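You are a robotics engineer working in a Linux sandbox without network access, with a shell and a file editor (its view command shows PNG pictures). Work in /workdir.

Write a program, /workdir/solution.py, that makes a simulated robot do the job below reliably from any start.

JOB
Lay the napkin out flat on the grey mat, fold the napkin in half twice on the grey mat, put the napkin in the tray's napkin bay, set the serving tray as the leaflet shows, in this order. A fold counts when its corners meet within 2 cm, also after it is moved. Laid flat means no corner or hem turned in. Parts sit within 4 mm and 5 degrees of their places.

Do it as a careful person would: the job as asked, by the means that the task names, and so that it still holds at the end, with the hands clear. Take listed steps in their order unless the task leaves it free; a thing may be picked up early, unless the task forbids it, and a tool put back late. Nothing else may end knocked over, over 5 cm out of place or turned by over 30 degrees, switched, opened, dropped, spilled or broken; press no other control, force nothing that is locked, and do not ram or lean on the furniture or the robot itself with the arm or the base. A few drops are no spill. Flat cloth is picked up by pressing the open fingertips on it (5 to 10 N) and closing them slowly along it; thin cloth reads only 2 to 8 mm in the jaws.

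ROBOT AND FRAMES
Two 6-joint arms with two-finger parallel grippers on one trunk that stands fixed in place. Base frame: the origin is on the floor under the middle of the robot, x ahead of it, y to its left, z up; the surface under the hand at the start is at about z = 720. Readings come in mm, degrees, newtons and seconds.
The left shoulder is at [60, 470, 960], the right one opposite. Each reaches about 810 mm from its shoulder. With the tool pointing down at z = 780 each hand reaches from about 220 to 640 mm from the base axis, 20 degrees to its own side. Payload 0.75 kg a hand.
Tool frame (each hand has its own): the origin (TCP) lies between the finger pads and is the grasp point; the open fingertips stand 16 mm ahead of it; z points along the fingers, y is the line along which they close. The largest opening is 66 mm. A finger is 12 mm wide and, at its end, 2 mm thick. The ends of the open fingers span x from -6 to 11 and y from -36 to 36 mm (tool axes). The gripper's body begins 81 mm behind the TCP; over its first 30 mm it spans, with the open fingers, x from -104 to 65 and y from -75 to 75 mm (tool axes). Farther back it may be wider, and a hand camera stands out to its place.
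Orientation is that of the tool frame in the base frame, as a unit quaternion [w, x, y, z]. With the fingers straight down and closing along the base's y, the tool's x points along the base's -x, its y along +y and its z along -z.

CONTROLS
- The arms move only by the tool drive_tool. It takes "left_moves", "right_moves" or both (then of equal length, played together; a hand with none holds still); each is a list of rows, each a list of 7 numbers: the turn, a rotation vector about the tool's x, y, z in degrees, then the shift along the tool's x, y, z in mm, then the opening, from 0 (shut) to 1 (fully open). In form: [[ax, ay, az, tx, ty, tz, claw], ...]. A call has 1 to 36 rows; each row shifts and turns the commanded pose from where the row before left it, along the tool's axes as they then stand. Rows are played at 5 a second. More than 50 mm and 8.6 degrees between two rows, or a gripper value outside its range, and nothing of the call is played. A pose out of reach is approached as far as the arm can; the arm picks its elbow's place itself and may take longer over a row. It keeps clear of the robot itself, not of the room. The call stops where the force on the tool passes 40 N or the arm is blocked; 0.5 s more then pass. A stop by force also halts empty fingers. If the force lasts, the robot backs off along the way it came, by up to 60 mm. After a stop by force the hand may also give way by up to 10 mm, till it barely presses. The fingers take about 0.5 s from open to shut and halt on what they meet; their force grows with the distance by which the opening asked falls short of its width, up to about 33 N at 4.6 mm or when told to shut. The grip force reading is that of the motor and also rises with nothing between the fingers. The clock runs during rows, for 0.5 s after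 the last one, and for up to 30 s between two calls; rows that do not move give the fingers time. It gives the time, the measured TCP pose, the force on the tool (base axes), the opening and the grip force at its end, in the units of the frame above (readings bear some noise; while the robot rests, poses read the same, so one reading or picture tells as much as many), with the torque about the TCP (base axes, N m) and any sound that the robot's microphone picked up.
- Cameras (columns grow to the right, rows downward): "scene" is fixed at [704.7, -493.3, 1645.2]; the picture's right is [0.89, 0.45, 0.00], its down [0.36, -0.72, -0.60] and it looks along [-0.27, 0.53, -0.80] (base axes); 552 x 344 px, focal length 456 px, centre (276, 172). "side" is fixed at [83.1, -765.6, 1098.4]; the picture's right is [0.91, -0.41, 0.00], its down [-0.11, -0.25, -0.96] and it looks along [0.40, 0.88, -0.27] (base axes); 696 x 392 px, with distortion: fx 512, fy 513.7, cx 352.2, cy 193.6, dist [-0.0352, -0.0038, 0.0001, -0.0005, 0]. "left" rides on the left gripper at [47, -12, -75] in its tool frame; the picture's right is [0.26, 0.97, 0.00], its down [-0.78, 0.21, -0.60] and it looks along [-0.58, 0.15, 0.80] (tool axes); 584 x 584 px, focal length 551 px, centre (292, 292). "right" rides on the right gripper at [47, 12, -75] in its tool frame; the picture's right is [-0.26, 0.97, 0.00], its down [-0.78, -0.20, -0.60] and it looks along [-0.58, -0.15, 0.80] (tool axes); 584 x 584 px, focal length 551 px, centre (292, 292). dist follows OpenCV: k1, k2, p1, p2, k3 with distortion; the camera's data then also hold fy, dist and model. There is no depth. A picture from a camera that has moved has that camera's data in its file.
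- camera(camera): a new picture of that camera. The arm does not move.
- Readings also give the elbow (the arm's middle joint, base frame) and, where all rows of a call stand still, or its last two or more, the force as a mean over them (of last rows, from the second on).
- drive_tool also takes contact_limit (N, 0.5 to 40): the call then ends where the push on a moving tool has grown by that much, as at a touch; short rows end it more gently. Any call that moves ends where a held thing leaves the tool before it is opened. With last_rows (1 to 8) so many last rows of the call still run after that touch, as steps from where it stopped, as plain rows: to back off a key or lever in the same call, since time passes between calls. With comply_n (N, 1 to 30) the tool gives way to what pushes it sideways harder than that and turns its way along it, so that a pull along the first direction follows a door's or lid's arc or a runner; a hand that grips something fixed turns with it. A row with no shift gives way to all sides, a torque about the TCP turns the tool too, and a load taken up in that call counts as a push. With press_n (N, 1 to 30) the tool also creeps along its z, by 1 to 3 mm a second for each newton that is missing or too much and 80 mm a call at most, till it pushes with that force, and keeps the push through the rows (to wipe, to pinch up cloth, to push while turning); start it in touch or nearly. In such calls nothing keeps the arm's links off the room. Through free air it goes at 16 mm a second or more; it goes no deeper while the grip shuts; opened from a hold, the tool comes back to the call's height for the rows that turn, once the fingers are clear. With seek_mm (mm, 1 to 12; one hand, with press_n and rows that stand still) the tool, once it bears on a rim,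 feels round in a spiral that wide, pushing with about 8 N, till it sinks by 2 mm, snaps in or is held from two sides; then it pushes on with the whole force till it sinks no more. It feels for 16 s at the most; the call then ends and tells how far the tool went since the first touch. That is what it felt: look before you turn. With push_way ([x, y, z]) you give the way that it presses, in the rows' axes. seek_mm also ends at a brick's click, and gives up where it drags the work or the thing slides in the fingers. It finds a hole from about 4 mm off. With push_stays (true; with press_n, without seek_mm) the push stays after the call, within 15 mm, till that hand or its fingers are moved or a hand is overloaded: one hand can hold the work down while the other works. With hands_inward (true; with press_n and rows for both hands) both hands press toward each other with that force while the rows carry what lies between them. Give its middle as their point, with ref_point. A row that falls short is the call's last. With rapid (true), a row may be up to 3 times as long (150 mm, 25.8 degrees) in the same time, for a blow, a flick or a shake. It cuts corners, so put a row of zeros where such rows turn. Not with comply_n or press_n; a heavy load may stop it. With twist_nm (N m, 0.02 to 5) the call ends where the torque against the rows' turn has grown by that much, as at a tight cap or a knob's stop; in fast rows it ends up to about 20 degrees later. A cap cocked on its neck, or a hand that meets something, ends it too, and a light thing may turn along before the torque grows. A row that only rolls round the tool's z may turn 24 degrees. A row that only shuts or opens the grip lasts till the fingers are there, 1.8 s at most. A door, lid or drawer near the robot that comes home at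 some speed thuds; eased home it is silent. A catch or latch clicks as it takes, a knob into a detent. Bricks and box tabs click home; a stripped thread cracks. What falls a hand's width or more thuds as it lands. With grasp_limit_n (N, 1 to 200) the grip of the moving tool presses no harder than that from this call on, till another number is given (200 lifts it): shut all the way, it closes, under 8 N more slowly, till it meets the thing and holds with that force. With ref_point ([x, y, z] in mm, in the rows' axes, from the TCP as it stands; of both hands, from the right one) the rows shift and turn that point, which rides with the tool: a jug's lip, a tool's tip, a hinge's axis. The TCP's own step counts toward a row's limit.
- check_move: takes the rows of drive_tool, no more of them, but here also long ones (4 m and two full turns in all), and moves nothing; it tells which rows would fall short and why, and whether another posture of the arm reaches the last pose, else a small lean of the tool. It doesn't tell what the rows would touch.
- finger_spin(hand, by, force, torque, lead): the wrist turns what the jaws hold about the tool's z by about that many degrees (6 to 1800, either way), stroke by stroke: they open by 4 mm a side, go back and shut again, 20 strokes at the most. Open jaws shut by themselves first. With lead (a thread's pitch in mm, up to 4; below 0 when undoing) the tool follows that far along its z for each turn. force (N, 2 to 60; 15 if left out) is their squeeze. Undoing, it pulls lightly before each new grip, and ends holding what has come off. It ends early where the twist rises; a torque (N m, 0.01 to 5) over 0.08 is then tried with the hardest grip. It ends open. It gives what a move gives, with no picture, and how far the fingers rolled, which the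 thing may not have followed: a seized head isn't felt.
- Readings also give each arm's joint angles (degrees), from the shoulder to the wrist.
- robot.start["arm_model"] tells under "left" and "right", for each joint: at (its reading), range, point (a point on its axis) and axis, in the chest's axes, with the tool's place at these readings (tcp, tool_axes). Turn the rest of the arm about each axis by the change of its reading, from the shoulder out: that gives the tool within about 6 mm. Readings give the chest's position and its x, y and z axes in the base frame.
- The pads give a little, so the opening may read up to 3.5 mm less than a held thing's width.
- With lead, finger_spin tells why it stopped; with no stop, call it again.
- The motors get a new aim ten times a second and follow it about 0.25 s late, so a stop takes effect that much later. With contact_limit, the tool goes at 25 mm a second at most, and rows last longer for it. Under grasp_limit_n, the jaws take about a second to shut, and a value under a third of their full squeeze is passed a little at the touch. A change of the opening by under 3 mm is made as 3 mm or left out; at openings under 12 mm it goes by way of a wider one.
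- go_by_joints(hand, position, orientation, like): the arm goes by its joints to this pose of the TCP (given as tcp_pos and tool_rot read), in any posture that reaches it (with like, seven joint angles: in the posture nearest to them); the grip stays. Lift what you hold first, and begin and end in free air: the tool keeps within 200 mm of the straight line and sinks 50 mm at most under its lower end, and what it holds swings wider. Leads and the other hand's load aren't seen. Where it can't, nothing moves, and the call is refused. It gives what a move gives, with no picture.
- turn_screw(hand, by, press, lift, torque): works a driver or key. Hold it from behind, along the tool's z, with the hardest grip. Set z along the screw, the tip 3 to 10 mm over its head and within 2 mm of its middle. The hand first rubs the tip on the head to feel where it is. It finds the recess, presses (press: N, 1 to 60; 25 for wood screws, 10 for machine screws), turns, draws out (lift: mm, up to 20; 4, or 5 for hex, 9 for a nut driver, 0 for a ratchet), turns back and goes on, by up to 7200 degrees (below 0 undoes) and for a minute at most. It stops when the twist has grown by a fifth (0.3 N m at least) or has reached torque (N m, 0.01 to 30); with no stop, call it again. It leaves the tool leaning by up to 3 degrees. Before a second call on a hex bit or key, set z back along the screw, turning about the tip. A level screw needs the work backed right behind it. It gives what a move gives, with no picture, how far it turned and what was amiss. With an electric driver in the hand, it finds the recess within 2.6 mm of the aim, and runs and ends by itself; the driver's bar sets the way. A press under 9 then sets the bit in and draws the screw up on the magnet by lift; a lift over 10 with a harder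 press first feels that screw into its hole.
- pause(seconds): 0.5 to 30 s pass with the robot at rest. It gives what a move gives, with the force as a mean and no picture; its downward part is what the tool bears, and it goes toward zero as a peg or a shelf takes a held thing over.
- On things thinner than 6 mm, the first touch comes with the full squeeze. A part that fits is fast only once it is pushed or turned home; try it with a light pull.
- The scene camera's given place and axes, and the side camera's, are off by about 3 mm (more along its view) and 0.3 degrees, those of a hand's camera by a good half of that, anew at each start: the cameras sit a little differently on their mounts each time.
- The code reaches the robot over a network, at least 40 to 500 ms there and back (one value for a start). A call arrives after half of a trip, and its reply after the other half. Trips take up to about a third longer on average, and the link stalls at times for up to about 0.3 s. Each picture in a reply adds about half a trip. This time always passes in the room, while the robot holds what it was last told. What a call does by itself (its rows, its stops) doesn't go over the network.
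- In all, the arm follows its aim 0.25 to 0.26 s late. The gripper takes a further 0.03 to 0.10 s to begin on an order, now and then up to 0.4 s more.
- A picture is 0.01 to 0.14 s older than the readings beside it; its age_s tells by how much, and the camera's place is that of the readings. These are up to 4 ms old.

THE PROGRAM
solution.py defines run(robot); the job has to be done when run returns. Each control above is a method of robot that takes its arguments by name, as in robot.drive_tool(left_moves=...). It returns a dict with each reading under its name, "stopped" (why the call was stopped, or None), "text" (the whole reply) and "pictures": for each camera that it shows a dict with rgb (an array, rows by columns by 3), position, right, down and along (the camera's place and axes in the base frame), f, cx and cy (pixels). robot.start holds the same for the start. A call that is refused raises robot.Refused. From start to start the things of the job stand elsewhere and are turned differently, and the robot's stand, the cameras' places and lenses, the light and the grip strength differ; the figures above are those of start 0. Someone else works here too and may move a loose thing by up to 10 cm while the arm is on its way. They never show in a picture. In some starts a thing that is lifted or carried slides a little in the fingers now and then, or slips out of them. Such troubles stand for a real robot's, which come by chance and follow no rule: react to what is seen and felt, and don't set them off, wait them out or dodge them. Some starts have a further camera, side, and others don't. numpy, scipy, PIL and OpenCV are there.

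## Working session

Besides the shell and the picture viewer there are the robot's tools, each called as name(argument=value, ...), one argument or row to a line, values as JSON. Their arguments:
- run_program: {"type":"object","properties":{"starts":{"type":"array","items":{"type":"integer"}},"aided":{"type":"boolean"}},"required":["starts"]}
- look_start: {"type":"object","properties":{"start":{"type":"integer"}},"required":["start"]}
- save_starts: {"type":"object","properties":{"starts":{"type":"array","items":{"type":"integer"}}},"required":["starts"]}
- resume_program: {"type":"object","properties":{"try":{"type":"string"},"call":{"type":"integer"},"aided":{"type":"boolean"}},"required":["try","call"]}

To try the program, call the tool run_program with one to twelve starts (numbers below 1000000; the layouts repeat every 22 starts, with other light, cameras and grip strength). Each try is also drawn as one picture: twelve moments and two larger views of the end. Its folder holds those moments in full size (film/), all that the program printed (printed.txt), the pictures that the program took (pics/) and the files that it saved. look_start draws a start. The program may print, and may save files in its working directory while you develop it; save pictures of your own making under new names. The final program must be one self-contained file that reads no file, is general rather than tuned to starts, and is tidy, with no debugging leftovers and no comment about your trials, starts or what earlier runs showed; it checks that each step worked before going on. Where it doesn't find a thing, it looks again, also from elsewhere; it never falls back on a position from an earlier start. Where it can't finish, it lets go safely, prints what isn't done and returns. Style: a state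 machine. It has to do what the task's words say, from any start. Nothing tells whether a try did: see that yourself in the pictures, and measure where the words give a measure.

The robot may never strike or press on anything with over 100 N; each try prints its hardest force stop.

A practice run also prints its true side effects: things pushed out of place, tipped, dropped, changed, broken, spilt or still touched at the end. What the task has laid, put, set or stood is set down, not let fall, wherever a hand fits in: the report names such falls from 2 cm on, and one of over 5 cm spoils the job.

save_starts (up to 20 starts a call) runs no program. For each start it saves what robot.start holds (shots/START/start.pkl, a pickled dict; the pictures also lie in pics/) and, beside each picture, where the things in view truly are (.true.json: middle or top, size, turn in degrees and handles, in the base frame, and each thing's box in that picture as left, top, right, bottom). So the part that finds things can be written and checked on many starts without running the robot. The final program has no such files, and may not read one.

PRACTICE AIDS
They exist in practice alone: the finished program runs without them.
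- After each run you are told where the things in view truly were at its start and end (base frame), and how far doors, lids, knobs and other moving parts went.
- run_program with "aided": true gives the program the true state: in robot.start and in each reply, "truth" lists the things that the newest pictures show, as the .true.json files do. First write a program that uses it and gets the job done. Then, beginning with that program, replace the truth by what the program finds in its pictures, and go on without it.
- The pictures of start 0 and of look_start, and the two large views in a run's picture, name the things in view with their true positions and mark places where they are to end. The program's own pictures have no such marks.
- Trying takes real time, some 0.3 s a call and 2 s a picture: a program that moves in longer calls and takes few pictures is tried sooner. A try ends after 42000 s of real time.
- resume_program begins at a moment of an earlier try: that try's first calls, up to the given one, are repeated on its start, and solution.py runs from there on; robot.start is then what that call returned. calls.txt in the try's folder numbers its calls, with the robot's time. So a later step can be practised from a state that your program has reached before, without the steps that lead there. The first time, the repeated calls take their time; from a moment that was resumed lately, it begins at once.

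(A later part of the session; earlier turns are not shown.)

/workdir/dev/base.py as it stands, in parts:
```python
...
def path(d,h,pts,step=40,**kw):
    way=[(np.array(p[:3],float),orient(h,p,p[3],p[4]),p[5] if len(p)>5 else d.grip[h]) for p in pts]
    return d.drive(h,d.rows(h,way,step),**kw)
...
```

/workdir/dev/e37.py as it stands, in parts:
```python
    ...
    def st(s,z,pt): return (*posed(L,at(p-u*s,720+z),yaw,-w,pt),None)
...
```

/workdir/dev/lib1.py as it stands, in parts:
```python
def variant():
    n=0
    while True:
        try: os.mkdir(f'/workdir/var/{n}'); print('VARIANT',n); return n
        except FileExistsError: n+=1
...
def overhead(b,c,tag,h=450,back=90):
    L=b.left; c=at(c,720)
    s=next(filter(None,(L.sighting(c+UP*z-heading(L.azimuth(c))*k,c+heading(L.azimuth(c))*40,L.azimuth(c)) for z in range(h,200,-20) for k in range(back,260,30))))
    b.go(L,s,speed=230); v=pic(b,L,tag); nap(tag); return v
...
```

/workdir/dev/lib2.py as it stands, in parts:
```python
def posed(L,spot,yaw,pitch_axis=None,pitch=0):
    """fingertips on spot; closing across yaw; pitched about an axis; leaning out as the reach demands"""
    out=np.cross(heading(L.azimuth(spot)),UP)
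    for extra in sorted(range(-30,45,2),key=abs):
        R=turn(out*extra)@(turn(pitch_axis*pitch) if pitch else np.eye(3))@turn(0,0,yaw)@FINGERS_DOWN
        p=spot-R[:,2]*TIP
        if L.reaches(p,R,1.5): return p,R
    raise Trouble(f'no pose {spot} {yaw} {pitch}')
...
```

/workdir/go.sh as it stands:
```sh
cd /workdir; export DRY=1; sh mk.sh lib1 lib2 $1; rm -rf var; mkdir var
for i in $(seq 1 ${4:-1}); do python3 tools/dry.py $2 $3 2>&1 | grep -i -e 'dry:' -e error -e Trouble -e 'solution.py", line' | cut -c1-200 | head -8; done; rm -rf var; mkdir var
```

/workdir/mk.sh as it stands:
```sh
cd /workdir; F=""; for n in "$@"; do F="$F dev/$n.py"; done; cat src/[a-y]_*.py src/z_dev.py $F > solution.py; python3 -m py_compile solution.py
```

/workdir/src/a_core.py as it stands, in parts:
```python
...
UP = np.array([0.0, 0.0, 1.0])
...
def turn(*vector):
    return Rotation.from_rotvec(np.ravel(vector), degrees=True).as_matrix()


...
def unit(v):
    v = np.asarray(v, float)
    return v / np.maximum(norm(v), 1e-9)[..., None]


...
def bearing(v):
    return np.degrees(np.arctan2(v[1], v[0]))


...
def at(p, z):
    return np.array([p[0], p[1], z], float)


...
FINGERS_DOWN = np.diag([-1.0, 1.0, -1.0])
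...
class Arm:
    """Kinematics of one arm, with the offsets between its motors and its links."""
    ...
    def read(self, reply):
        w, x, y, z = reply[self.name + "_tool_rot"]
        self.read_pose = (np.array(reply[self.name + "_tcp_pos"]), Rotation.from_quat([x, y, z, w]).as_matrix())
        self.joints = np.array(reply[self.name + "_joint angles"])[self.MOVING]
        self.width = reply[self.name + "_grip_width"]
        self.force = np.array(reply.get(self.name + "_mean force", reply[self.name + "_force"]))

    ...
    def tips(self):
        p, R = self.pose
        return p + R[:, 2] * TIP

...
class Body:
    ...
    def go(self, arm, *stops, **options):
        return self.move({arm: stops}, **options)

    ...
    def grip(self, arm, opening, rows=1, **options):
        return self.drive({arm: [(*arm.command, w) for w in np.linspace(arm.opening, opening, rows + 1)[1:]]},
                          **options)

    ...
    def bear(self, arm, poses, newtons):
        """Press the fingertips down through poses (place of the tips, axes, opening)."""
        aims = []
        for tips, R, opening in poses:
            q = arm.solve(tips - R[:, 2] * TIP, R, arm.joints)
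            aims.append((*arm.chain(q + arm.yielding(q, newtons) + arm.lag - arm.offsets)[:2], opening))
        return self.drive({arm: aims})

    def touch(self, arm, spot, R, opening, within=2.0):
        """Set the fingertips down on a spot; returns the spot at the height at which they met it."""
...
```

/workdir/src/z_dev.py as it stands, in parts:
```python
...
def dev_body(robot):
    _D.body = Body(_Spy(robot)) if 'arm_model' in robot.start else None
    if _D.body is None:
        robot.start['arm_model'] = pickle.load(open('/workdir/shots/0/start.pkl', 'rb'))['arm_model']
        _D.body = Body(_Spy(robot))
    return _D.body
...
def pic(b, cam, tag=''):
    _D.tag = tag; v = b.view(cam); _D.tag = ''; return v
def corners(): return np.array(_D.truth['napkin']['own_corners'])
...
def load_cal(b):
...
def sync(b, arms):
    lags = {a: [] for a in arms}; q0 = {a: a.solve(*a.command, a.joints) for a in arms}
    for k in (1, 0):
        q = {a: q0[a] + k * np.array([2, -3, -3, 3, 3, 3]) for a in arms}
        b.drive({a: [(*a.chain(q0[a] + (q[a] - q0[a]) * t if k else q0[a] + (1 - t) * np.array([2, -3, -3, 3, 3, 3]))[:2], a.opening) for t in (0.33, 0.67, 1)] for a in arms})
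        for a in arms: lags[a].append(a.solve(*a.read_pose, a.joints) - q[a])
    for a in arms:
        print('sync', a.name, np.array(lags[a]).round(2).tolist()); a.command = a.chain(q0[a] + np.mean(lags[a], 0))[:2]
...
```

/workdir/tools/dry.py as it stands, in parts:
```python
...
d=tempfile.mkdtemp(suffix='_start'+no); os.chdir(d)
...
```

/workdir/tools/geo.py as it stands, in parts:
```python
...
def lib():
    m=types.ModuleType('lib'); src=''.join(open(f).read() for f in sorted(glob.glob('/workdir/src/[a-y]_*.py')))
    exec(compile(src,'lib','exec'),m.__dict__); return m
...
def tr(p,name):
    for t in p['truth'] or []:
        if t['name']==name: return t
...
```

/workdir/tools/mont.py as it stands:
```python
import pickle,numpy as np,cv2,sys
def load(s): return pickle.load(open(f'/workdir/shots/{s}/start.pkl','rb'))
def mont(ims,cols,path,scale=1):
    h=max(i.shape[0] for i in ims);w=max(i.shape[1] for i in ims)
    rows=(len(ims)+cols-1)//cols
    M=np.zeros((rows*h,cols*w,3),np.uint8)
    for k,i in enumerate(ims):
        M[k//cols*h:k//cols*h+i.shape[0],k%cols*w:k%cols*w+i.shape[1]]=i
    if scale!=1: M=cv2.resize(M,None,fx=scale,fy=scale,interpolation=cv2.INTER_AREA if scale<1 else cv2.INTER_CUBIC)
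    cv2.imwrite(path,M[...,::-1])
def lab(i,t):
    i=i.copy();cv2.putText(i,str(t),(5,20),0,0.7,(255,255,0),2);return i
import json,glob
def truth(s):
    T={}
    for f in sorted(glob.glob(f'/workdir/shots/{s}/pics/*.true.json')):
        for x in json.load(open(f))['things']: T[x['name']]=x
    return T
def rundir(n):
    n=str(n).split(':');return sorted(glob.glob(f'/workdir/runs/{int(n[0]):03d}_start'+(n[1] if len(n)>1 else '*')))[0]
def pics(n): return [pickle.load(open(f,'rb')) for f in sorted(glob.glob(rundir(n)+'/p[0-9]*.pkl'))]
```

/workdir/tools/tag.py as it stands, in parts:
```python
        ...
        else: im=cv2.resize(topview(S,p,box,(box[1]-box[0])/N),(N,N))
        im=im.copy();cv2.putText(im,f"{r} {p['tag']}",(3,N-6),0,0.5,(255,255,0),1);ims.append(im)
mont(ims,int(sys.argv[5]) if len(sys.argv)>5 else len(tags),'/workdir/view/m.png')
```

View /workdir/view/m.png

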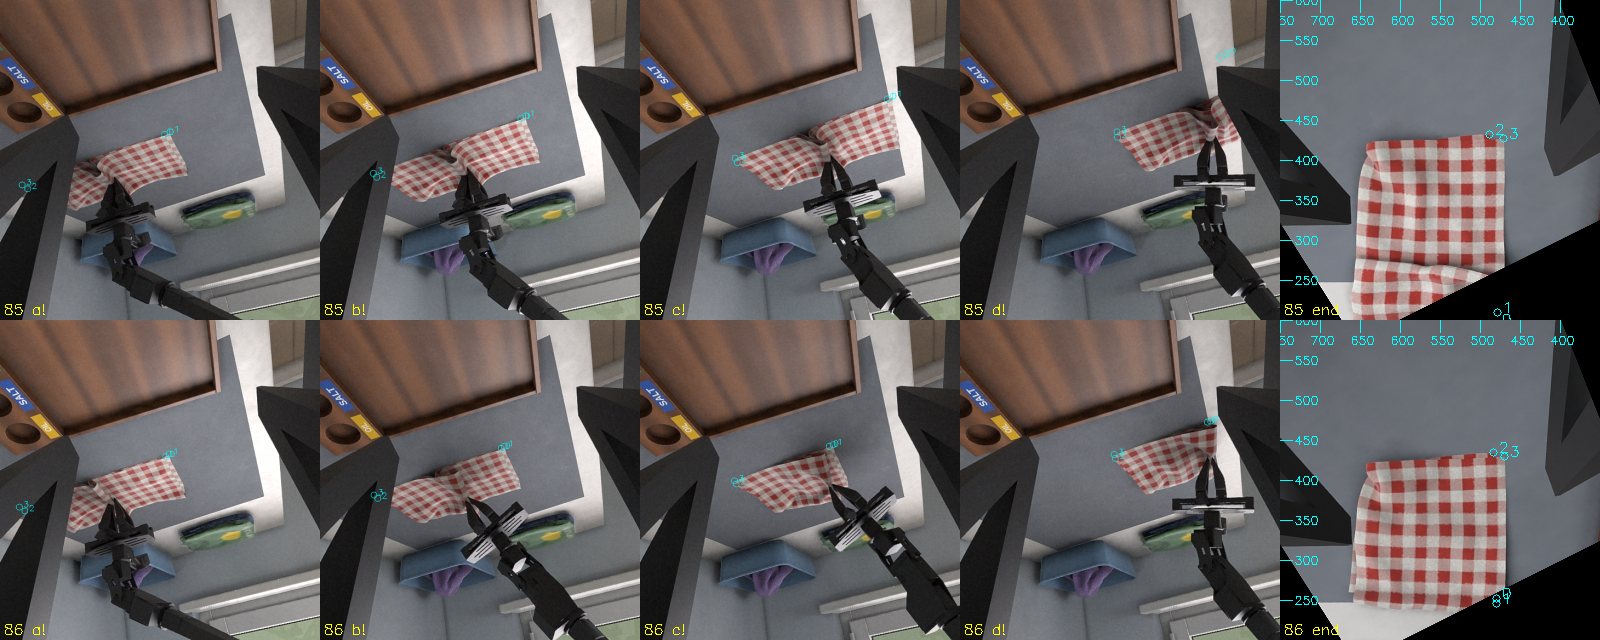

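```bash
cd /workdir; cat > tools/cs.py <<'E'
import sys;sys.path.insert(0,'/workdir/tools')
from geo import *
S=lib()
for r in sys.argv[1:]:
    for p in pics(r):
        n=tr(p,'napkin'); st=dict(p['read']); st['arm_model']=load(0)['arm_model']; L=S.Arm('left',st); L.offsets=p['cal']['left'][0]
        if n: print(r,p['calls'],p['tag'],'L',L.tips.round().astype(int).tolist(),L.width,np.array(n['own_corners']).astype(int).tolist(),n['top_z'])
E
python3 tools/cs.py 86; python3 - <<'E'
import sys;sys.path.insert(0,'/workdir/tools')
from geo import *
P=pics('86'); ims=[cv2.resize(p['rgb'][130:400,60:440][::-1,::-1],None,fx=1.4,fy=1.4,interpolation=cv2.INTER_CUBIC) for p in P if p['cam']=='right']
mont(ims,2,'/workdir/view/m.png')
E
```

```text
86 3  L [621, 564, 774] 65.5 [[386, 485, 724], [388, 482, 721], [762, 492, 721], [757, 471, 721]] 745.0
86 9 a! L [576, 577, 721] 8.7 [[414, 491, 723], [406, 489, 721], [754, 493, 721], [750, 473, 721]] 744.0
86 11 b! L [494, 573, 750] 2.5 [[379, 482, 723], [372, 482, 721], [667, 493, 721], [663, 477, 721]] 778.0
86 13 c! L [396, 576, 751] 2.5 [[363, 486, 722], [356, 486, 721], [571, 494, 721], [567, 480, 721]] 783.0
86 15 d! L [261, 575, 733] 2.8 [[252, 480, 722], [246, 481, 721], [433, 483, 721], [429, 470, 721]] 754.0
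86 19 end L [369, 549, 1021] 65.8 [[252, 479, 721], [246, 480, 721], [434, 483, 721], [430, 470, 721]] 742.0
```

View /workdir/view/m.png

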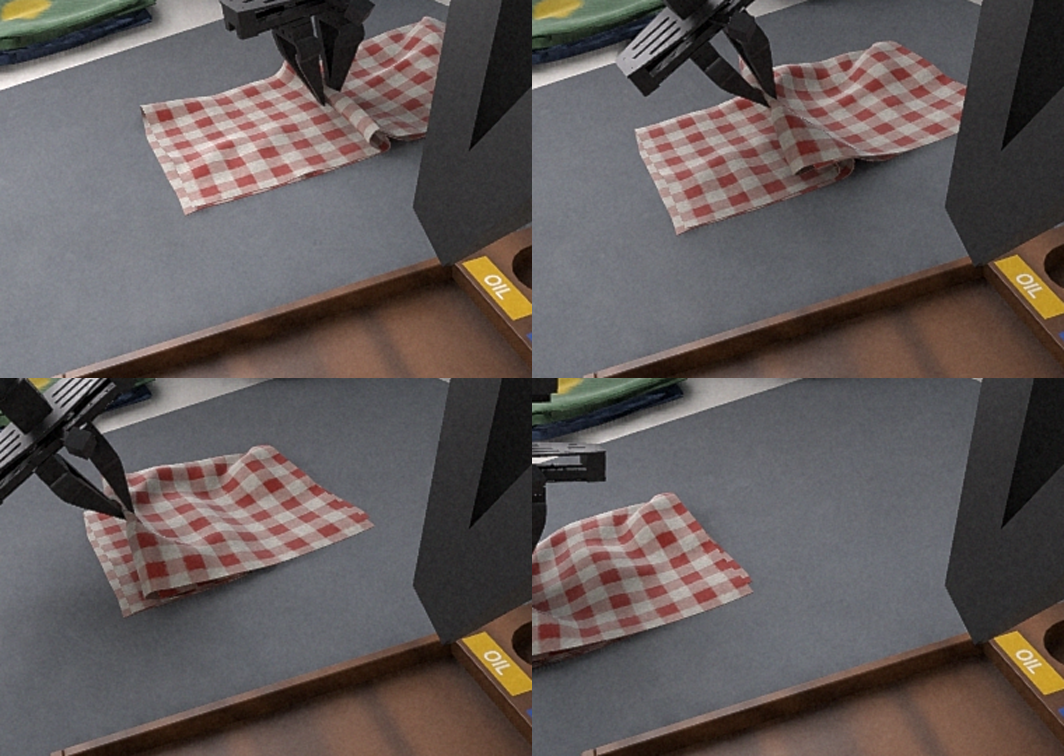

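```bash
cd /workdir; cat > dev/e37.py <<'E'
def run(robot):
    b=dev_body(robot); L,R=b.arms; load_cal(b); v=variant(); pic(b,'scene'); c=corners().astype(float)
    u=np.array([1.,0,0]); w=np.cross(UP,u); p=at(L.tips,721); yaw=90
    def st(s,z,pt): return (*posed(L,at(p-u*s,720+z),yaw,-w,pt),None)
    W=[[[(0,50,0),(10,100,5)],[(100,100,20)],[(190,100,25)],[(250,50,20),(310,12,0)]],
       [[(0,70,0),(0,150,0)],[(70,150,15)],[(150,100,25)],[(220,50,25),(290,12,10)]]][v]
    for tag,way in zip('abcd',W):
        b.go(L,*[st(*k) for k in way],speed=80); pic(b,R,tag+'!')
    b.grip(L,24,2); b.go(L,(L.place+UP*20-u*15,None,None),(L.place+UP*90-u*15,None,66),speed=120); pic(b,R,'e!')
    overhead(b,(400,560),'end',h=400,back=30)
E
sh go.sh e37 86 1 2; cat > tools/rv.py <<'E'
"""rv.py "[runs]" cam "(r0,r1,c0,c1)" scale cols : crops of one camera's pictures, turned upright"""
import sys;sys.path.insert(0,'/workdir/tools')
from geo import *
r0,r1,c0,c1=eval(sys.argv[3]); ims=[]
for r in eval(sys.argv[1]):
    for p in pics(str(r)):
        if p['cam']==sys.argv[2] and p['tag']:
            im=p['rgb'][r0:r1,c0:c1]; im=im[::-1,::-1] if p['cam']!='scene' else im
            im=cv2.resize(im,None,fx=float(sys.argv[4]),fy=float(sys.argv[4]),interpolation=cv2.INTER_CUBIC); cv2.putText(im,f"{r} {p['tag']}",(3,14),0,0.5,(255,255,0),1); ims.append(im)
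mont(ims,int(sys.argv[5]),'/workdir/view/m.png')
E
sed -n 140,146p runs/086*/calls.txt
```

```text
140 245.5 s drive_tool
141 246.7 s drive_tool
142 251.4 s drive_tool
143 251.5 s camera
144 254.0 s drive_tool
145 254.1 s camera
146 256.6 s drive_tool
```

resume_program(
  try="086_start10",
  call=142,
  aided=true,
)

```text
start 10: the program ran to its end; ended at 270 s after 14 calls; force stops 0; side effects: none; picture: runs/087_start10/film.png
truly, at the start (base frame, mm): napkin middle [393.0, 200.0, 747.0], its own corners [[318.0, 310.0, 727.0], [327.0, 138.0, 727.0], [386.0, 191.0, 797.0], [496.0, 282.0, 727.0]], 21% lying open; grey mat top [518.0, 570.0, 720.0], turned -90.0 degrees; tray's napkin bay top [384.0, 209.0, 726.0], turned -98.0 degrees; serving tray middle [423.0, 203.0, 730.0], turned -98.0 degrees; oil cruet middle [350.0, -143.0, 767.0], turned 151.0 degrees; yellow stopper middle [411.0, -47.0, 733.0], turned -2.0 degrees; salt pot middle [269.0, -73.0, 743.0], turned 100.0 degrees; blue lid middle [573.0, -166.0, 732.0], turned -26.0 degrees; oregano pot middle [427.0, -177.0, 743.0], turned 14.0 degrees; green lid middle [478.0, -9.0, 732.0], turned 55.0 degrees; pepper pot middle [255.0, -151.0, 743.0], turned -120.0 degrees; black lid middle [566.0, -64.0, 732.0], turned -8.0 degrees; brown carton back wall middle [368.0, -665.0, 731.0], turned to 178.0 degrees (shut 90.0, open 0.0); brown carton back top flap middle [454.0, -665.0, 731.0], turned to 0.0 degrees (shut 90.0, open 0.0); brown carton right wall middle [368.0, -700.0, 724.0], turned to 2.0 degrees (shut 90.0, open 0.0); brown carton back bottom flap middle [281.0, -665.0, 731.0], turned to 0.0 degrees (shut 90.0, open 0.0)
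truly, at the end (base frame, mm): napkin middle [333.0, 566.0, 726.0], its own corners [[350.0, 484.0, 722.0], [343.0, 487.0, 721.0], [436.0, 487.0, 721.0], [433.0, 473.0, 721.0]], 24% lying open; grey mat top [518.0, 570.0, 720.0], turned -90.0 degrees; tray's napkin bay top [384.0, 209.0, 726.0], turned -98.0 degrees; serving tray middle [423.0, 203.0, 730.0], turned -98.0 degrees; oil cruet middle [350.0, -143.0, 767.0], turned 151.0 degrees; yellow stopper middle [411.0, -47.0, 733.0], turned -2.0 degrees; salt pot middle [269.0, -73.0, 743.0], turned 100.0 degrees; blue lid middle [573.0, -166.0, 732.0], turned -26.0 degrees; oregano pot middle [427.0, -177.0, 743.0], turned 14.0 degrees; green lid middle [478.0, -9.0, 732.0], turned 55.0 degrees; pepper pot middle [255.0, -151.0, 743.0], turned -120.0 degrees; black lid middle [566.0, -64.0, 732.0], turned -8.0 degrees
truly, parts that move: brown carton back wall turns from 90 (shut) to 0 (open) degrees: 178 at the start, 178 to 178 on the way, 178 at the end; brown carton back top flap turns from 90 (shut) to 0 (open) degrees: 0 at the start, 0 to 0 on the way, 0 at the end; brown carton right wall turns from 90 (shut) to 0 (open) degrees: 2 at the start, 2 to 2 on the way, 2 at the end; brown carton back bottom flap turns from 90 (shut) to 0 (open) degrees: 0 at the start, 0 to 0 on the way, 0 at the end
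no command log
VARIANT 0
[14] t=269.6 real=61 end NAP [[350, 484, 722], [343, 487, 721], [436, 487, 721], [433, 473, 721]] open 0.24 top 747.0 {}
```

resume_program(
  try="086_start10",
  call=142,
  aided=true,
)

```text
start 10: the program ran to its end; ended at 271 s after 14 calls; force stops 0; side effects: none; picture: runs/088_start10/film.png
truly, at the start (base frame, mm): napkin middle [393.0, 200.0, 747.0], its own corners [[318.0, 310.0, 727.0], [327.0, 138.0, 727.0], [386.0, 191.0, 797.0], [496.0, 282.0, 727.0]], 21% lying open; grey mat top [518.0, 570.0, 720.0], turned -90.0 degrees; tray's napkin bay top [384.0, 209.0, 726.0], turned -98.0 degrees; serving tray middle [423.0, 203.0, 730.0], turned -98.0 degrees; oil cruet middle [350.0, -143.0, 767.0], turned 151.0 degrees; yellow stopper middle [411.0, -47.0, 733.0], turned -2.0 degrees; salt pot middle [269.0, -73.0, 743.0], turned 100.0 degrees; blue lid middle [573.0, -166.0, 732.0], turned -26.0 degrees; oregano pot middle [427.0, -177.0, 743.0], turned 14.0 degrees; green lid middle [478.0, -9.0, 732.0], turned 55.0 degrees; pepper pot middle [255.0, -151.0, 743.0], turned -120.0 degrees; black lid middle [566.0, -64.0, 732.0], turned -8.0 degrees; brown carton back wall middle [368.0, -665.0, 731.0], turned to 178.0 degrees (shut 90.0, open 0.0); brown carton back top flap middle [454.0, -665.0, 731.0], turned to 0.0 degrees (shut 90.0, open 0.0); brown carton right wall middle [368.0, -700.0, 724.0], turned to 2.0 degrees (shut 90.0, open 0.0); brown carton back bottom flap middle [281.0, -665.0, 731.0], turned to 0.0 degrees (shut 90.0, open 0.0)
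truly, at the end (base frame, mm): napkin middle [352.0, 568.0, 727.0], its own corners [[370.0, 486.0, 721.0], [362.0, 488.0, 721.0], [457.0, 490.0, 721.0], [454.0, 477.0, 721.0]], 24% lying open; grey mat top [518.0, 570.0, 720.0], turned -90.0 degrees; tray's napkin bay top [384.0, 209.0, 726.0], turned -98.0 degrees; serving tray middle [423.0, 203.0, 730.0], turned -98.0 degrees; oil cruet middle [350.0, -143.0, 767.0], turned 151.0 degrees; yellow stopper middle [411.0, -47.0, 733.0], turned -2.0 degrees; salt pot middle [269.0, -73.0, 743.0], turned 100.0 degrees; blue lid middle [573.0, -166.0, 732.0], turned -26.0 degrees; oregano pot middle [427.0, -177.0, 743.0], turned 14.0 degrees; green lid middle [478.0, -9.0, 732.0], turned 55.0 degrees; pepper pot middle [255.0, -151.0, 743.0], turned -120.0 degrees; black lid middle [566.0, -64.0, 732.0], turned -8.0 degrees
truly, parts that move: brown carton back wall turns from 90 (shut) to 0 (open) degrees: 178 at the start, 178 to 178 on the way, 178 at the end; brown carton back top flap turns from 90 (shut) to 0 (open) degrees: 0 at the start, 0 to 0 on the way, 0 at the end; brown carton right wall turns from 90 (shut) to 0 (open) degrees: 2 at the start, 2 to 2 on the way, 2 at the end; brown carton back bottom flap turns from 90 (shut) to 0 (open) degrees: 0 at the start, 0 to 0 on the way, 0 at the end
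no command log
VARIANT 1
[14] t=270.7 real=60 end NAP [[370, 486, 721], [362, 488, 721], [457, 490, 721], [454, 477, 721]] open 0.24 top 748.0 {}
```

```bash
cd /workdir; python3 tools/cs.py 87 88; python3 tools/rv.py "[87,88]" right "(170,450,130,470)" 1 5
```

```text
87 1  L [576, 577, 722] 8.7 [[414, 491, 723], [406, 489, 721], [754, 493, 721], [750, 473, 721]] 744.0
87 3 a! L [559, 575, 800] 2.5 [[436, 487, 723], [428, 487, 721], [699, 494, 721], [695, 478, 721]] 818.0
87 5 b! L [471, 576, 806] 2.5 [[435, 487, 724], [427, 487, 721], [606, 485, 721], [601, 470, 721]] 828.0
87 7 c! L [384, 575, 812] 2.5 [[412, 496, 725], [406, 496, 721], [525, 486, 721], [520, 471, 721]] 834.0
87 9 d! L [261, 575, 731] 2.8 [[350, 484, 722], [343, 486, 721], [436, 487, 721], [432, 472, 721]] 755.0
87 12 e! L [239, 571, 816] 65.5 [[350, 484, 722], [343, 487, 721], [436, 487, 721], [433, 473, 721]] 747.0
87 14 end L [371, 550, 1012] 65.5 [[350, 484, 722], [343, 487, 721], [436, 487, 721], [433, 473, 721]] 747.0
88 1  L [576, 577, 722] 8.7 [[414, 491, 723], [406, 489, 721], [754, 493, 721], [750, 473, 721]] 744.0
88 3 a! L [568, 576, 844] 2.5 [[502, 487, 723], [494, 486, 721], [660, 490, 721], [655, 474, 721]] 861.0
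88 5 b! L [502, 577, 855] 2.5 [[503, 488, 724], [496, 486, 721], [587, 487, 721], [582, 473, 721]] 873.0
88 7 c! L [423, 575, 810] 2.5 [[484, 488, 722], [477, 487, 721], [569, 491, 721], [565, 477, 721]] 836.0
88 9 d! L [282, 575, 730] 2.8 [[369, 487, 721], [362, 488, 721], [456, 490, 721], [453, 477, 721]] 756.0
88 12 e! L [259, 572, 813] 65.5 [[370, 486, 721], [362, 488, 721], [457, 490, 721], [454, 477, 721]] 748.0
88 14 end L [370, 551, 1012] 65.5 [[370, 486, 721], [362, 488, 721], [457, 490, 721], [454, 477, 721]] 748.0
```

View /workdir/view/m.png

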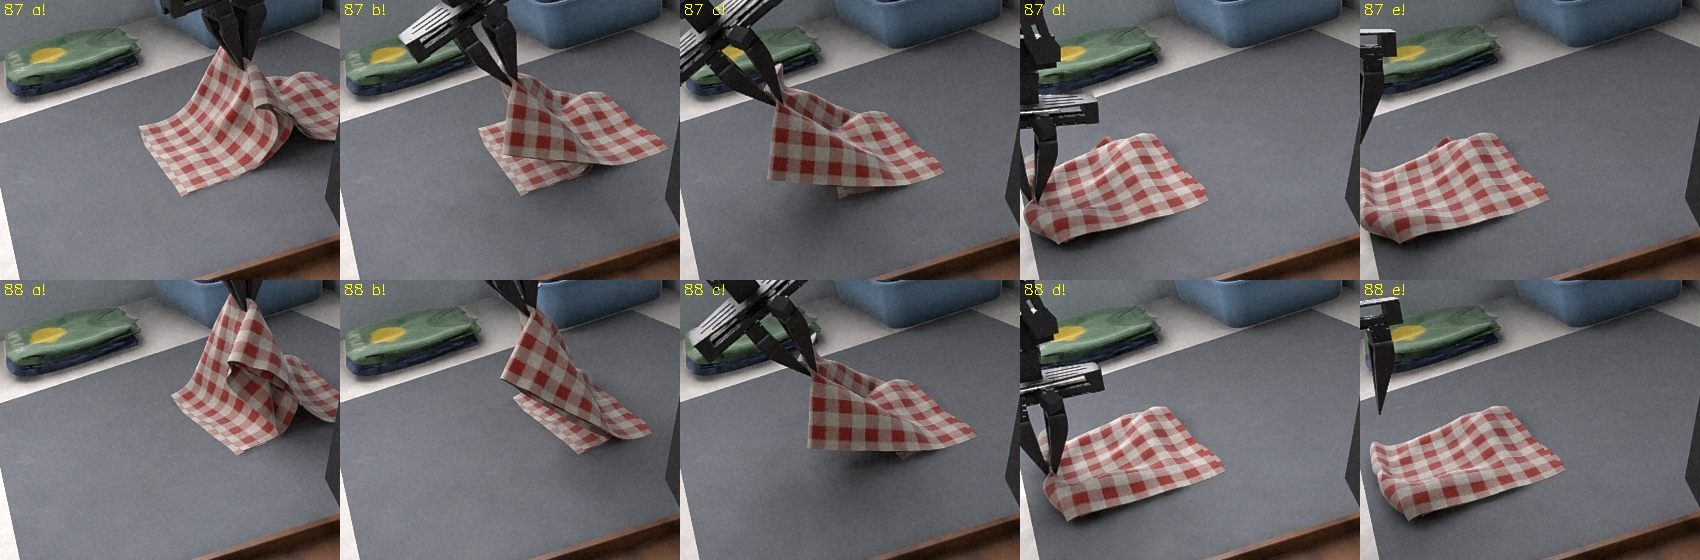

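```bash
cd /workdir; python3 - <<'E'
s=open('dev/e37.py').read()
a=s.index("    W=[");b=s.index("    for tag,way")
s=s[:a]+"""    W=[[[(0,100,0),(20,190,0)],[(90,190,10)],[(160,120,25)],[(220,60,25),(290,12,10)]],
       [[(0,100,0),(0,225,0)],[(50,185,10)],[(130,110,25)],[(190,55,25),(270,12,10)]]][v]
"""+s[b:]
open('dev/e37.py','w').write(s)
E
sh go.sh e37 86 1 2
```

```text
(no output)
```

resume_program(
  try="086_start10",
  call=142,
  aided=true,
)

```text
start 10: the program ran to its end; ended at 271 s after 14 calls; force stops 0; side effects: none; picture: runs/089_start10/film.png
truly, at the start (base frame, mm): napkin middle [393.0, 200.0, 747.0], its own corners [[318.0, 310.0, 727.0], [327.0, 138.0, 727.0], [386.0, 191.0, 797.0], [496.0, 282.0, 727.0]], 21% lying open; grey mat top [518.0, 570.0, 720.0], turned -90.0 degrees; tray's napkin bay top [384.0, 209.0, 726.0], turned -98.0 degrees; serving tray middle [423.0, 203.0, 730.0], turned -98.0 degrees; oil cruet middle [350.0, -143.0, 767.0], turned 151.0 degrees; yellow stopper middle [411.0, -47.0, 733.0], turned -2.0 degrees; salt pot middle [269.0, -73.0, 743.0], turned 100.0 degrees; blue lid middle [573.0, -166.0, 732.0], turned -26.0 degrees; oregano pot middle [427.0, -177.0, 743.0], turned 14.0 degrees; green lid middle [478.0, -9.0, 732.0], turned 55.0 degrees; pepper pot middle [255.0, -151.0, 743.0], turned -120.0 degrees; black lid middle [566.0, -64.0, 732.0], turned -8.0 degrees; brown carton back wall middle [368.0, -665.0, 731.0], turned to 178.0 degrees (shut 90.0, open 0.0); brown carton back top flap middle [454.0, -665.0, 731.0], turned to 0.0 degrees (shut 90.0, open 0.0); brown carton right wall middle [368.0, -700.0, 724.0], turned to 2.0 degrees (shut 90.0, open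 0.0); brown carton back bottom flap middle [281.0, -665.0, 731.0], turned to 0.0 degrees (shut 90.0, open 0.0)
truly, at the end (base frame, mm): napkin middle [359.0, 569.0, 727.0], its own corners [[410.0, 486.0, 721.0], [454.0, 486.0, 721.0], [454.0, 482.0, 721.0], [456.0, 481.0, 723.0]], 23% lying open; grey mat top [518.0, 570.0, 720.0], turned -90.0 degrees; tray's napkin bay top [384.0, 209.0, 726.0], turned -98.0 degrees; serving tray middle [423.0, 203.0, 730.0], turned -98.0 degrees; oil cruet middle [350.0, -143.0, 767.0], turned 151.0 degrees; yellow stopper middle [411.0, -47.0, 733.0], turned -2.0 degrees; salt pot middle [269.0, -73.0, 743.0], turned 100.0 degrees; blue lid middle [573.0, -166.0, 732.0], turned -26.0 degrees; oregano pot middle [427.0, -177.0, 743.0], turned 14.0 degrees; green lid middle [478.0, -9.0, 732.0], turned 55.0 degrees; pepper pot middle [255.0, -151.0, 743.0], turned -120.0 degrees; black lid middle [566.0, -64.0, 732.0], turned -8.0 degrees
truly, parts that move: brown carton back wall turns from 90 (shut) to 0 (open) degrees: 178 at the start, 178 to 178 on the way, 178 at the end; brown carton back top flap turns from 90 (shut) to 0 (open) degrees: 0 at the start, 0 to 0 on the way, 0 at the end; brown carton right wall turns from 90 (shut) to 0 (open) degrees: 2 at the start, 2 to 2 on the way, 2 at the end; brown carton back bottom flap turns from 90 (shut) to 0 (open) degrees: 0 at the start, 0 to 0 on the way, 0 at the end
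no command log
VARIANT 0
[14] t=271.1 real=61 end NAP [[410, 486, 721], [454, 486, 721], [454, 482, 721], [456, 481, 723]] open 0.23 top 750.0 {}
```

resume_program(
  try="086_start10",
  call=142,
  aided=true,
)

```text
start 10: the program ran to its end; ended at 271 s after 14 calls; force stops 0; side effects: none; picture: runs/090_start10/film.png
truly, at the start (base frame, mm): napkin middle [393.0, 200.0, 747.0], its own corners [[318.0, 310.0, 727.0], [327.0, 138.0, 727.0], [386.0, 191.0, 797.0], [496.0, 282.0, 727.0]], 21% lying open; grey mat top [518.0, 570.0, 720.0], turned -90.0 degrees; tray's napkin bay top [384.0, 209.0, 726.0], turned -98.0 degrees; serving tray middle [423.0, 203.0, 730.0], turned -98.0 degrees; oil cruet middle [350.0, -143.0, 767.0], turned 151.0 degrees; yellow stopper middle [411.0, -47.0, 733.0], turned -2.0 degrees; salt pot middle [269.0, -73.0, 743.0], turned 100.0 degrees; blue lid middle [573.0, -166.0, 732.0], turned -26.0 degrees; oregano pot middle [427.0, -177.0, 743.0], turned 14.0 degrees; green lid middle [478.0, -9.0, 732.0], turned 55.0 degrees; pepper pot middle [255.0, -151.0, 743.0], turned -120.0 degrees; black lid middle [566.0, -64.0, 732.0], turned -8.0 degrees; brown carton back wall middle [368.0, -665.0, 731.0], turned to 178.0 degrees (shut 90.0, open 0.0); brown carton back top flap middle [454.0, -665.0, 731.0], turned to 0.0 degrees (shut 90.0, open 0.0); brown carton right wall middle [368.0, -700.0, 724.0], turned to 2.0 degrees (shut 90.0, open 0.0); brown carton back bottom flap middle [281.0, -665.0, 731.0], turned to 0.0 degrees (shut 90.0, open 0.0)
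truly, at the end (base frame, mm): napkin middle [378.0, 571.0, 727.0], its own corners [[435.0, 485.0, 720.0], [476.0, 492.0, 721.0], [475.0, 484.0, 721.0], [476.0, 482.0, 721.0]], 23% lying open; grey mat top [518.0, 570.0, 720.0], turned -90.0 degrees; tray's napkin bay top [384.0, 209.0, 726.0], turned -98.0 degrees; serving tray middle [423.0, 203.0, 730.0], turned -98.0 degrees; oil cruet middle [350.0, -143.0, 767.0], turned 151.0 degrees; yellow stopper middle [411.0, -47.0, 733.0], turned -2.0 degrees; salt pot middle [269.0, -73.0, 743.0], turned 100.0 degrees; blue lid middle [573.0, -166.0, 732.0], turned -26.0 degrees; oregano pot middle [427.0, -177.0, 743.0], turned 14.0 degrees; green lid middle [478.0, -9.0, 732.0], turned 55.0 degrees; pepper pot middle [255.0, -151.0, 743.0], turned -120.0 degrees; black lid middle [566.0, -64.0, 732.0], turned -8.0 degrees
truly, parts that move: brown carton back wall turns from 90 (shut) to 0 (open) degrees: 178 at the start, 178 to 178 on the way, 178 at the end; brown carton back top flap turns from 90 (shut) to 0 (open) degrees: 0 at the start, 0 to 0 on the way, 0 at the end; brown carton right wall turns from 90 (shut) to 0 (open) degrees: 2 at the start, 2 to 2 on the way, 2 at the end; brown carton back bottom flap turns from 90 (shut) to 0 (open) degrees: 0 at the start, 0 to 0 on the way, 0 at the end
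no command log
VARIANT 1
[14] t=271.2 real=66 end NAP [[435, 485, 720], [476, 492, 721], [475, 484, 721], [476, 482, 721]] open 0.23 top 751.0 {}
```

```bash
cd /workdir; python3 tools/cs.py 89 90; python3 tools/rv.py "[89,90]" right "(170,500,130,470)" 0.95 5
```

```text
89 1  L [576, 577, 722] 8.7 [[414, 491, 723], [406, 489, 721], [754, 493, 721], [750, 473, 721]] 744.0
89 3 a! L [550, 575, 886] 2.5 [[522, 490, 725], [521, 490, 721], [587, 491, 721], [587, 480, 721]] 903.0
89 5 b! L [483, 577, 897] 2.5 [[492, 500, 726], [521, 505, 722], [525, 500, 721], [524, 492, 721]] 913.0
89 7 c! L [413, 576, 831] 2.5 [[482, 495, 720], [524, 505, 720], [531, 500, 721], [534, 492, 721]] 864.0
89 9 d! L [282, 574, 731] 2.8 [[409, 487, 721], [453, 486, 721], [453, 482, 721], [455, 481, 723]] 755.0
89 12 e! L [259, 570, 815] 65.5 [[410, 486, 721], [454, 486, 721], [454, 482, 721], [456, 481, 723]] 750.0
89 14 end L [370, 551, 1012] 65.5 [[410, 486, 721], [454, 486, 721], [454, 482, 721], [456, 481, 723]] 750.0
90 1  L [576, 577, 722] 8.7 [[414, 491, 723], [406, 489, 721], [754, 493, 721], [750, 473, 721]] 744.0
90 3 a! L [572, 577, 919] 2.5 [[569, 504, 748], [589, 508, 734], [591, 504, 734], [594, 498, 734]] 936.0
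90 5 b! L [522, 577, 888] 2.5 [[527, 499, 721], [566, 508, 721], [568, 501, 721], [571, 495, 721]] 905.0
90 7 c! L [443, 575, 818] 2.5 [[527, 493, 720], [570, 509, 721], [574, 503, 721], [578, 498, 722]] 860.0
90 9 d! L [302, 575, 730] 2.8 [[435, 485, 721], [476, 492, 721], [475, 485, 721], [476, 482, 721]] 760.0
90 12 e! L [279, 572, 812] 65.5 [[435, 485, 720], [476, 492, 721], [475, 484, 721], [476, 482, 721]] 751.0
90 14 end L [370, 551, 1011] 65.5 [[435, 485, 720], [476, 492, 721], [475, 484, 721], [476, 482, 721]] 751.0
```

View /workdir/view/m.png

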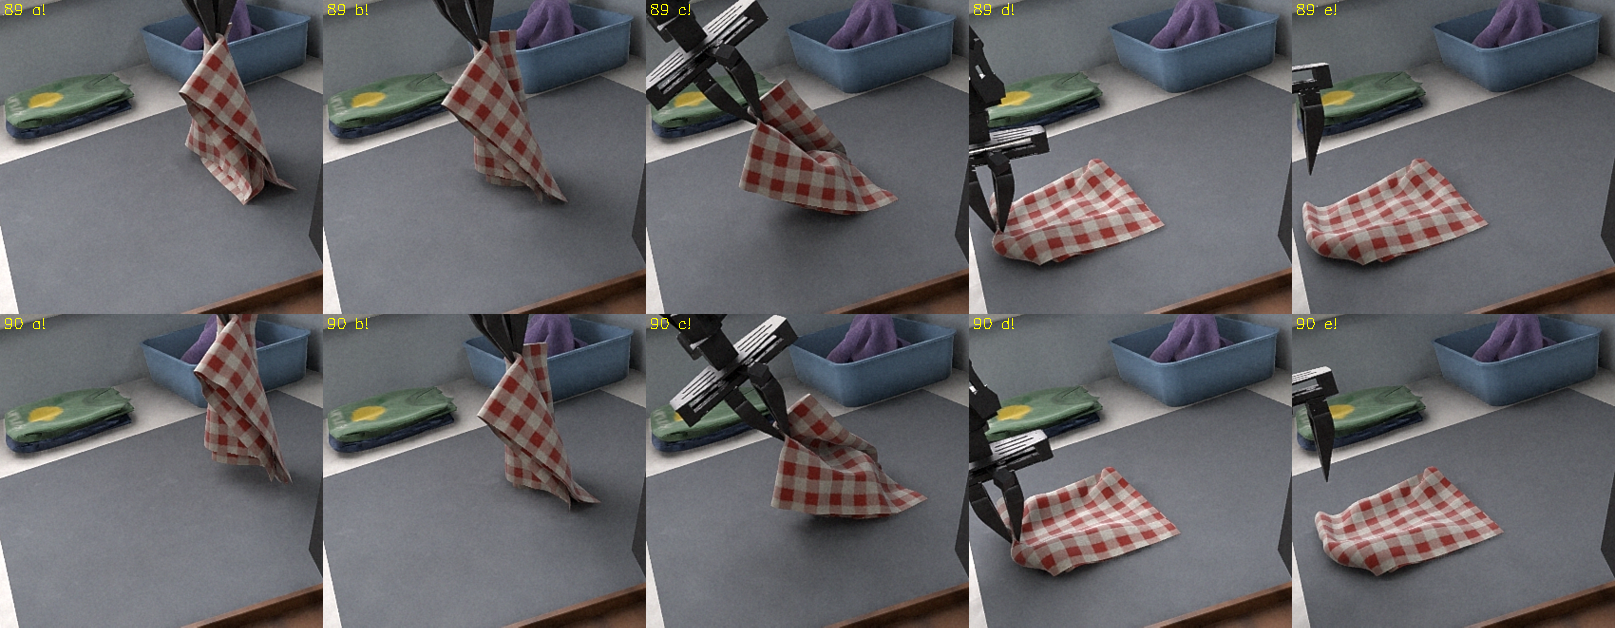

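```bash
cd /workdir; python3 - <<'E'
s=open('dev/e37.py').read()
a=s.index("    W=[");b=s.index("    for tag,way")
s=s[:a]+"""    W=[[[(0,100,0),(-30,215,0),(-90,215,0)],[(-50,170,10),(40,150,20)],[(150,125,25)],[(230,70,25),(290,14,10)]],
       [[(0,100,0),(-50,170,0),(-90,180,0)],[(-50,150,20),(40,130,30)],[(150,100,35)],[(230,60,30),(290,14,10)]]][v]
"""+s[b:]
open('dev/e37.py','w').write(s)
E
sh go.sh e37 86 1 2
```

```text
(no output)
```

resume_program(
  try="086_start10",
  call=142,
  aided=true,
)

```text
start 10: the program ran to its end; ended at 273 s after 14 calls; force stops 0; side effects: none; picture: runs/091_start10/film.png
truly, at the start (base frame, mm): napkin middle [393.0, 200.0, 747.0], its own corners [[318.0, 310.0, 727.0], [327.0, 138.0, 727.0], [386.0, 191.0, 797.0], [496.0, 282.0, 727.0]], 21% lying open; grey mat top [518.0, 570.0, 720.0], turned -90.0 degrees; tray's napkin bay top [384.0, 209.0, 726.0], turned -98.0 degrees; serving tray middle [423.0, 203.0, 730.0], turned -98.0 degrees; oil cruet middle [350.0, -143.0, 767.0], turned 151.0 degrees; yellow stopper middle [411.0, -47.0, 733.0], turned -2.0 degrees; salt pot middle [269.0, -73.0, 743.0], turned 100.0 degrees; blue lid middle [573.0, -166.0, 732.0], turned -26.0 degrees; oregano pot middle [427.0, -177.0, 743.0], turned 14.0 degrees; green lid middle [478.0, -9.0, 732.0], turned 55.0 degrees; pepper pot middle [255.0, -151.0, 743.0], turned -120.0 degrees; black lid middle [566.0, -64.0, 732.0], turned -8.0 degrees; brown carton back wall middle [368.0, -665.0, 731.0], turned to 178.0 degrees (shut 90.0, open 0.0); brown carton back top flap middle [454.0, -665.0, 731.0], turned to 0.0 degrees (shut 90.0, open 0.0); brown carton right wall middle [368.0, -700.0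, 724.0], turned to 2.0 degrees (shut 90.0, open 0.0); brown carton back bottom flap middle [281.0, -665.0, 731.0], turned to 0.0 degrees (shut 90.0, open 0.0)
truly, at the end (base frame, mm): napkin middle [358.0, 569.0, 726.0], its own corners [[435.0, 484.0, 721.0], [458.0, 493.0, 721.0], [457.0, 486.0, 721.0], [458.0, 483.0, 722.0]], 23% lying open; grey mat top [518.0, 570.0, 720.0], turned -90.0 degrees; tray's napkin bay top [384.0, 209.0, 726.0], turned -98.0 degrees; serving tray middle [423.0, 203.0, 730.0], turned -98.0 degrees; oil cruet middle [350.0, -143.0, 767.0], turned 151.0 degrees; yellow stopper middle [411.0, -47.0, 733.0], turned -2.0 degrees; salt pot middle [269.0, -73.0, 743.0], turned 100.0 degrees; blue lid middle [573.0, -166.0, 732.0], turned -26.0 degrees; oregano pot middle [427.0, -177.0, 743.0], turned 14.0 degrees; green lid middle [478.0, -9.0, 732.0], turned 55.0 degrees; pepper pot middle [255.0, -151.0, 743.0], turned -120.0 degrees; black lid middle [566.0, -64.0, 732.0], turned -8.0 degrees
truly, parts that move: brown carton back wall turns from 90 (shut) to 0 (open) degrees: 178 at the start, 178 to 178 on the way, 178 at the end; brown carton back top flap turns from 90 (shut) to 0 (open) degrees: 0 at the start, 0 to 0 on the way, 0 at the end; brown carton right wall turns from 90 (shut) to 0 (open) degrees: 2 at the start, 2 to 2 on the way, 2 at the end; brown carton back bottom flap turns from 90 (shut) to 0 (open) degrees: 0 at the start, 0 to 0 on the way, 0 at the end
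no command log
VARIANT 0
[14] t=273.2 real=71 end NAP [[435, 484, 721], [458, 493, 721], [457, 486, 721], [458, 483, 722]] open 0.23 top 748.0 {}
```

resume_program(
  try="086_start10",
  call=142,
  aided=true,
)

```text
start 10: the program ran to its end; ended at 273 s after 14 calls; force stops 0; side effects: none; picture: runs/092_start10/film.png
truly, at the start (base frame, mm): napkin middle [393.0, 200.0, 747.0], its own corners [[318.0, 310.0, 727.0], [327.0, 138.0, 727.0], [386.0, 191.0, 797.0], [496.0, 282.0, 727.0]], 21% lying open; grey mat top [518.0, 570.0, 720.0], turned -90.0 degrees; tray's napkin bay top [384.0, 209.0, 726.0], turned -98.0 degrees; serving tray middle [423.0, 203.0, 730.0], turned -98.0 degrees; oil cruet middle [350.0, -143.0, 767.0], turned 151.0 degrees; yellow stopper middle [411.0, -47.0, 733.0], turned -2.0 degrees; salt pot middle [269.0, -73.0, 743.0], turned 100.0 degrees; blue lid middle [573.0, -166.0, 732.0], turned -26.0 degrees; oregano pot middle [427.0, -177.0, 743.0], turned 14.0 degrees; green lid middle [478.0, -9.0, 732.0], turned 55.0 degrees; pepper pot middle [255.0, -151.0, 743.0], turned -120.0 degrees; black lid middle [566.0, -64.0, 732.0], turned -8.0 degrees; brown carton back wall middle [368.0, -665.0, 731.0], turned to 178.0 degrees (shut 90.0, open 0.0); brown carton back top flap middle [454.0, -665.0, 731.0], turned to 0.0 degrees (shut 90.0, open 0.0); brown carton right wall middle [368.0, -700.0, 724.0], turned to 2.0 degrees (shut 90.0, open 0.0); brown carton back bottom flap middle [281.0, -665.0, 731.0], turned to 0.0 degrees (shut 90.0, open 0.0)
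truly, at the end (base frame, mm): napkin middle [355.0, 571.0, 726.0], its own corners [[438.0, 495.0, 721.0], [426.0, 501.0, 721.0], [458.0, 499.0, 723.0], [459.0, 492.0, 727.0]], 25% lying open; grey mat top [518.0, 570.0, 720.0], turned -90.0 degrees; tray's napkin bay top [384.0, 209.0, 726.0], turned -98.0 degrees; serving tray middle [423.0, 203.0, 730.0], turned -98.0 degrees; oil cruet middle [350.0, -143.0, 767.0], turned 151.0 degrees; yellow stopper middle [411.0, -47.0, 733.0], turned -2.0 degrees; salt pot middle [269.0, -73.0, 743.0], turned 100.0 degrees; blue lid middle [573.0, -166.0, 732.0], turned -26.0 degrees; oregano pot middle [427.0, -177.0, 743.0], turned 14.0 degrees; green lid middle [478.0, -9.0, 732.0], turned 55.0 degrees; pepper pot middle [255.0, -151.0, 743.0], turned -120.0 degrees; black lid middle [566.0, -64.0, 732.0], turned -8.0 degrees
truly, parts that move: brown carton back wall turns from 90 (shut) to 0 (open) degrees: 178 at the start, 178 to 178 on the way, 178 at the end; brown carton back top flap turns from 90 (shut) to 0 (open) degrees: 0 at the start, 0 to 0 on the way, 0 at the end; brown carton right wall turns from 90 (shut) to 0 (open) degrees: 2 at the start, 2 to 2 on the way, 2 at the end; brown carton back bottom flap turns from 90 (shut) to 0 (open) degrees: 0 at the start, 0 to 0 on the way, 0 at the end
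no command log
VARIANT 1
[14] t=273.0 real=71 end NAP [[438, 495, 721], [426, 501, 721], [458, 499, 723], [459, 492, 727]] open 0.25 top 751.0 {}
```

```bash
cd /workdir; python3 tools/cs.py 91 92 | grep -v -e ' e! ' -e ' 1  L'; python3 tools/rv.py "[91,92]" right "(170,500,60,470)" 0.8 5
```

```text
91 3 a! L [663, 579, 923] 2.5 [[675, 507, 751], [690, 513, 737], [691, 510, 737], [694, 503, 738]] 941.0
91 5 b! L [531, 576, 852] 2.5 [[607, 491, 721], [637, 500, 721], [637, 493, 721], [638, 487, 722]] 870.0
91 7 c! L [423, 575, 835] 2.5 [[522, 490, 721], [551, 500, 721], [551, 493, 721], [552, 488, 722]] 853.0
91 9 d! L [282, 574, 732] 2.8 [[434, 483, 721], [457, 493, 721], [456, 486, 721], [457, 483, 722]] 759.0
91 14 end L [370, 551, 1011] 65.5 [[435, 484, 721], [458, 493, 721], [457, 486, 721], [458, 483, 722]] 748.0
92 3 a! L [662, 578, 888] 2.5 [[632, 495, 727], [622, 495, 721], [664, 494, 721], [663, 483, 721]] 905.0
92 5 b! L [531, 576, 833] 2.5 [[606, 496, 721], [597, 501, 721], [661, 493, 721], [660, 484, 721]] 862.0
92 7 c! L [424, 576, 811] 2.5 [[520, 495, 721], [512, 500, 721], [573, 492, 721], [573, 484, 721]] 842.0
92 9 d! L [282, 575, 733] 2.8 [[437, 495, 721], [426, 501, 721], [458, 499, 721], [458, 492, 725]] 757.0
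92 14 end L [370, 551, 1012] 65.5 [[438, 495, 721], [426, 501, 721], [458, 499, 723], [459, 492, 727]] 751.0
```

View /workdir/view/m.png

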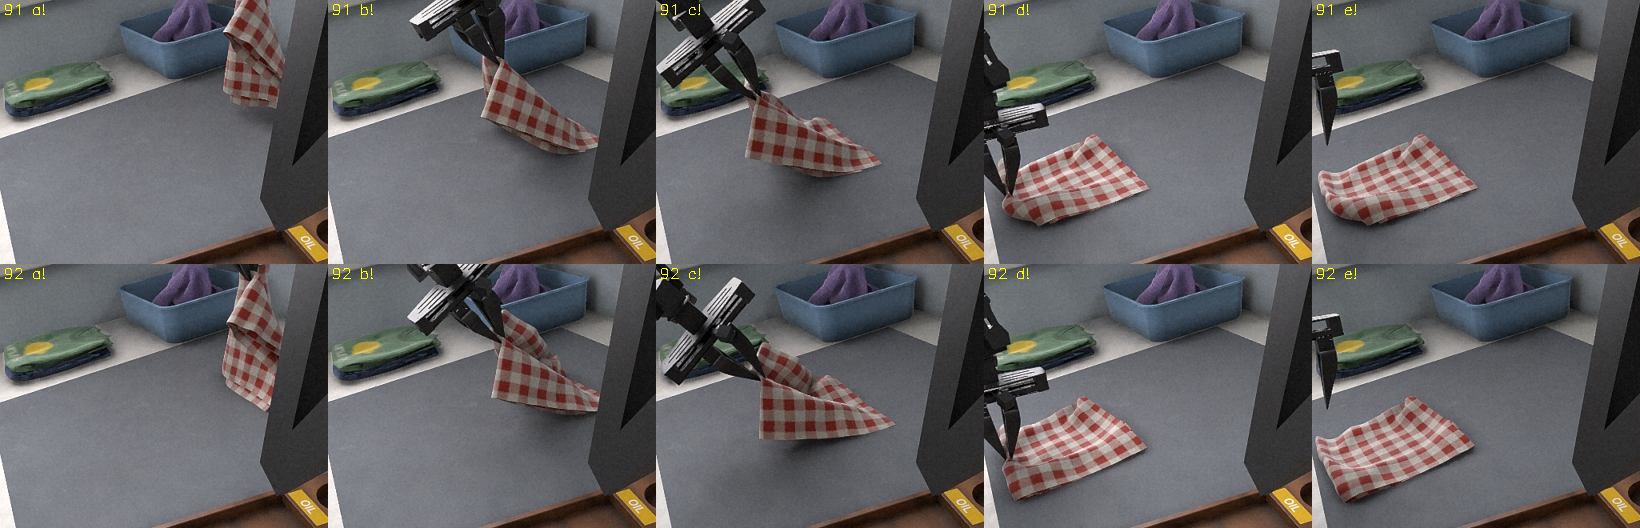

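```bash
cd /workdir; cat > dev/e39.py <<'E'
def run(robot):
    b=dev_body(robot); L,R=b.arms; load_cal(b); v=variant(); sync(b,[L]); pic(b,'scene'); c=corners().astype(float)
    k0=(c[0]+c[1])/2; k1=(c[2]+c[3])/2; u=unit(at(k1-k0,0)); w=np.cross(UP,u); M=(k0+k1)/2
    ins,f=[(93,6),(93,15),(55,9)][v]
    p=at(M+w*ins,721); yaw=bearing(w); A=turn(0,0,yaw)@FINGERS_DOWN
    s=b.touch(L,p,A,66); b.bear(L,[(s,A,66)]*2,f)
    for o in (55,44,33,22,11,0):
        b.bear(L,[(s,A,x) for x in np.linspace(L.opening,o,5)[1:]],f); pic(b,R,f'w{o}'); d=corners()-c
        print(o,L.width,'u',(d@u).round(),'w',(d@w).round(),'tips',(L.tips-p).round(1),L.force,flush=True)
E
sh go.sh e39 80 -1 3
```

```text
(no output)
```

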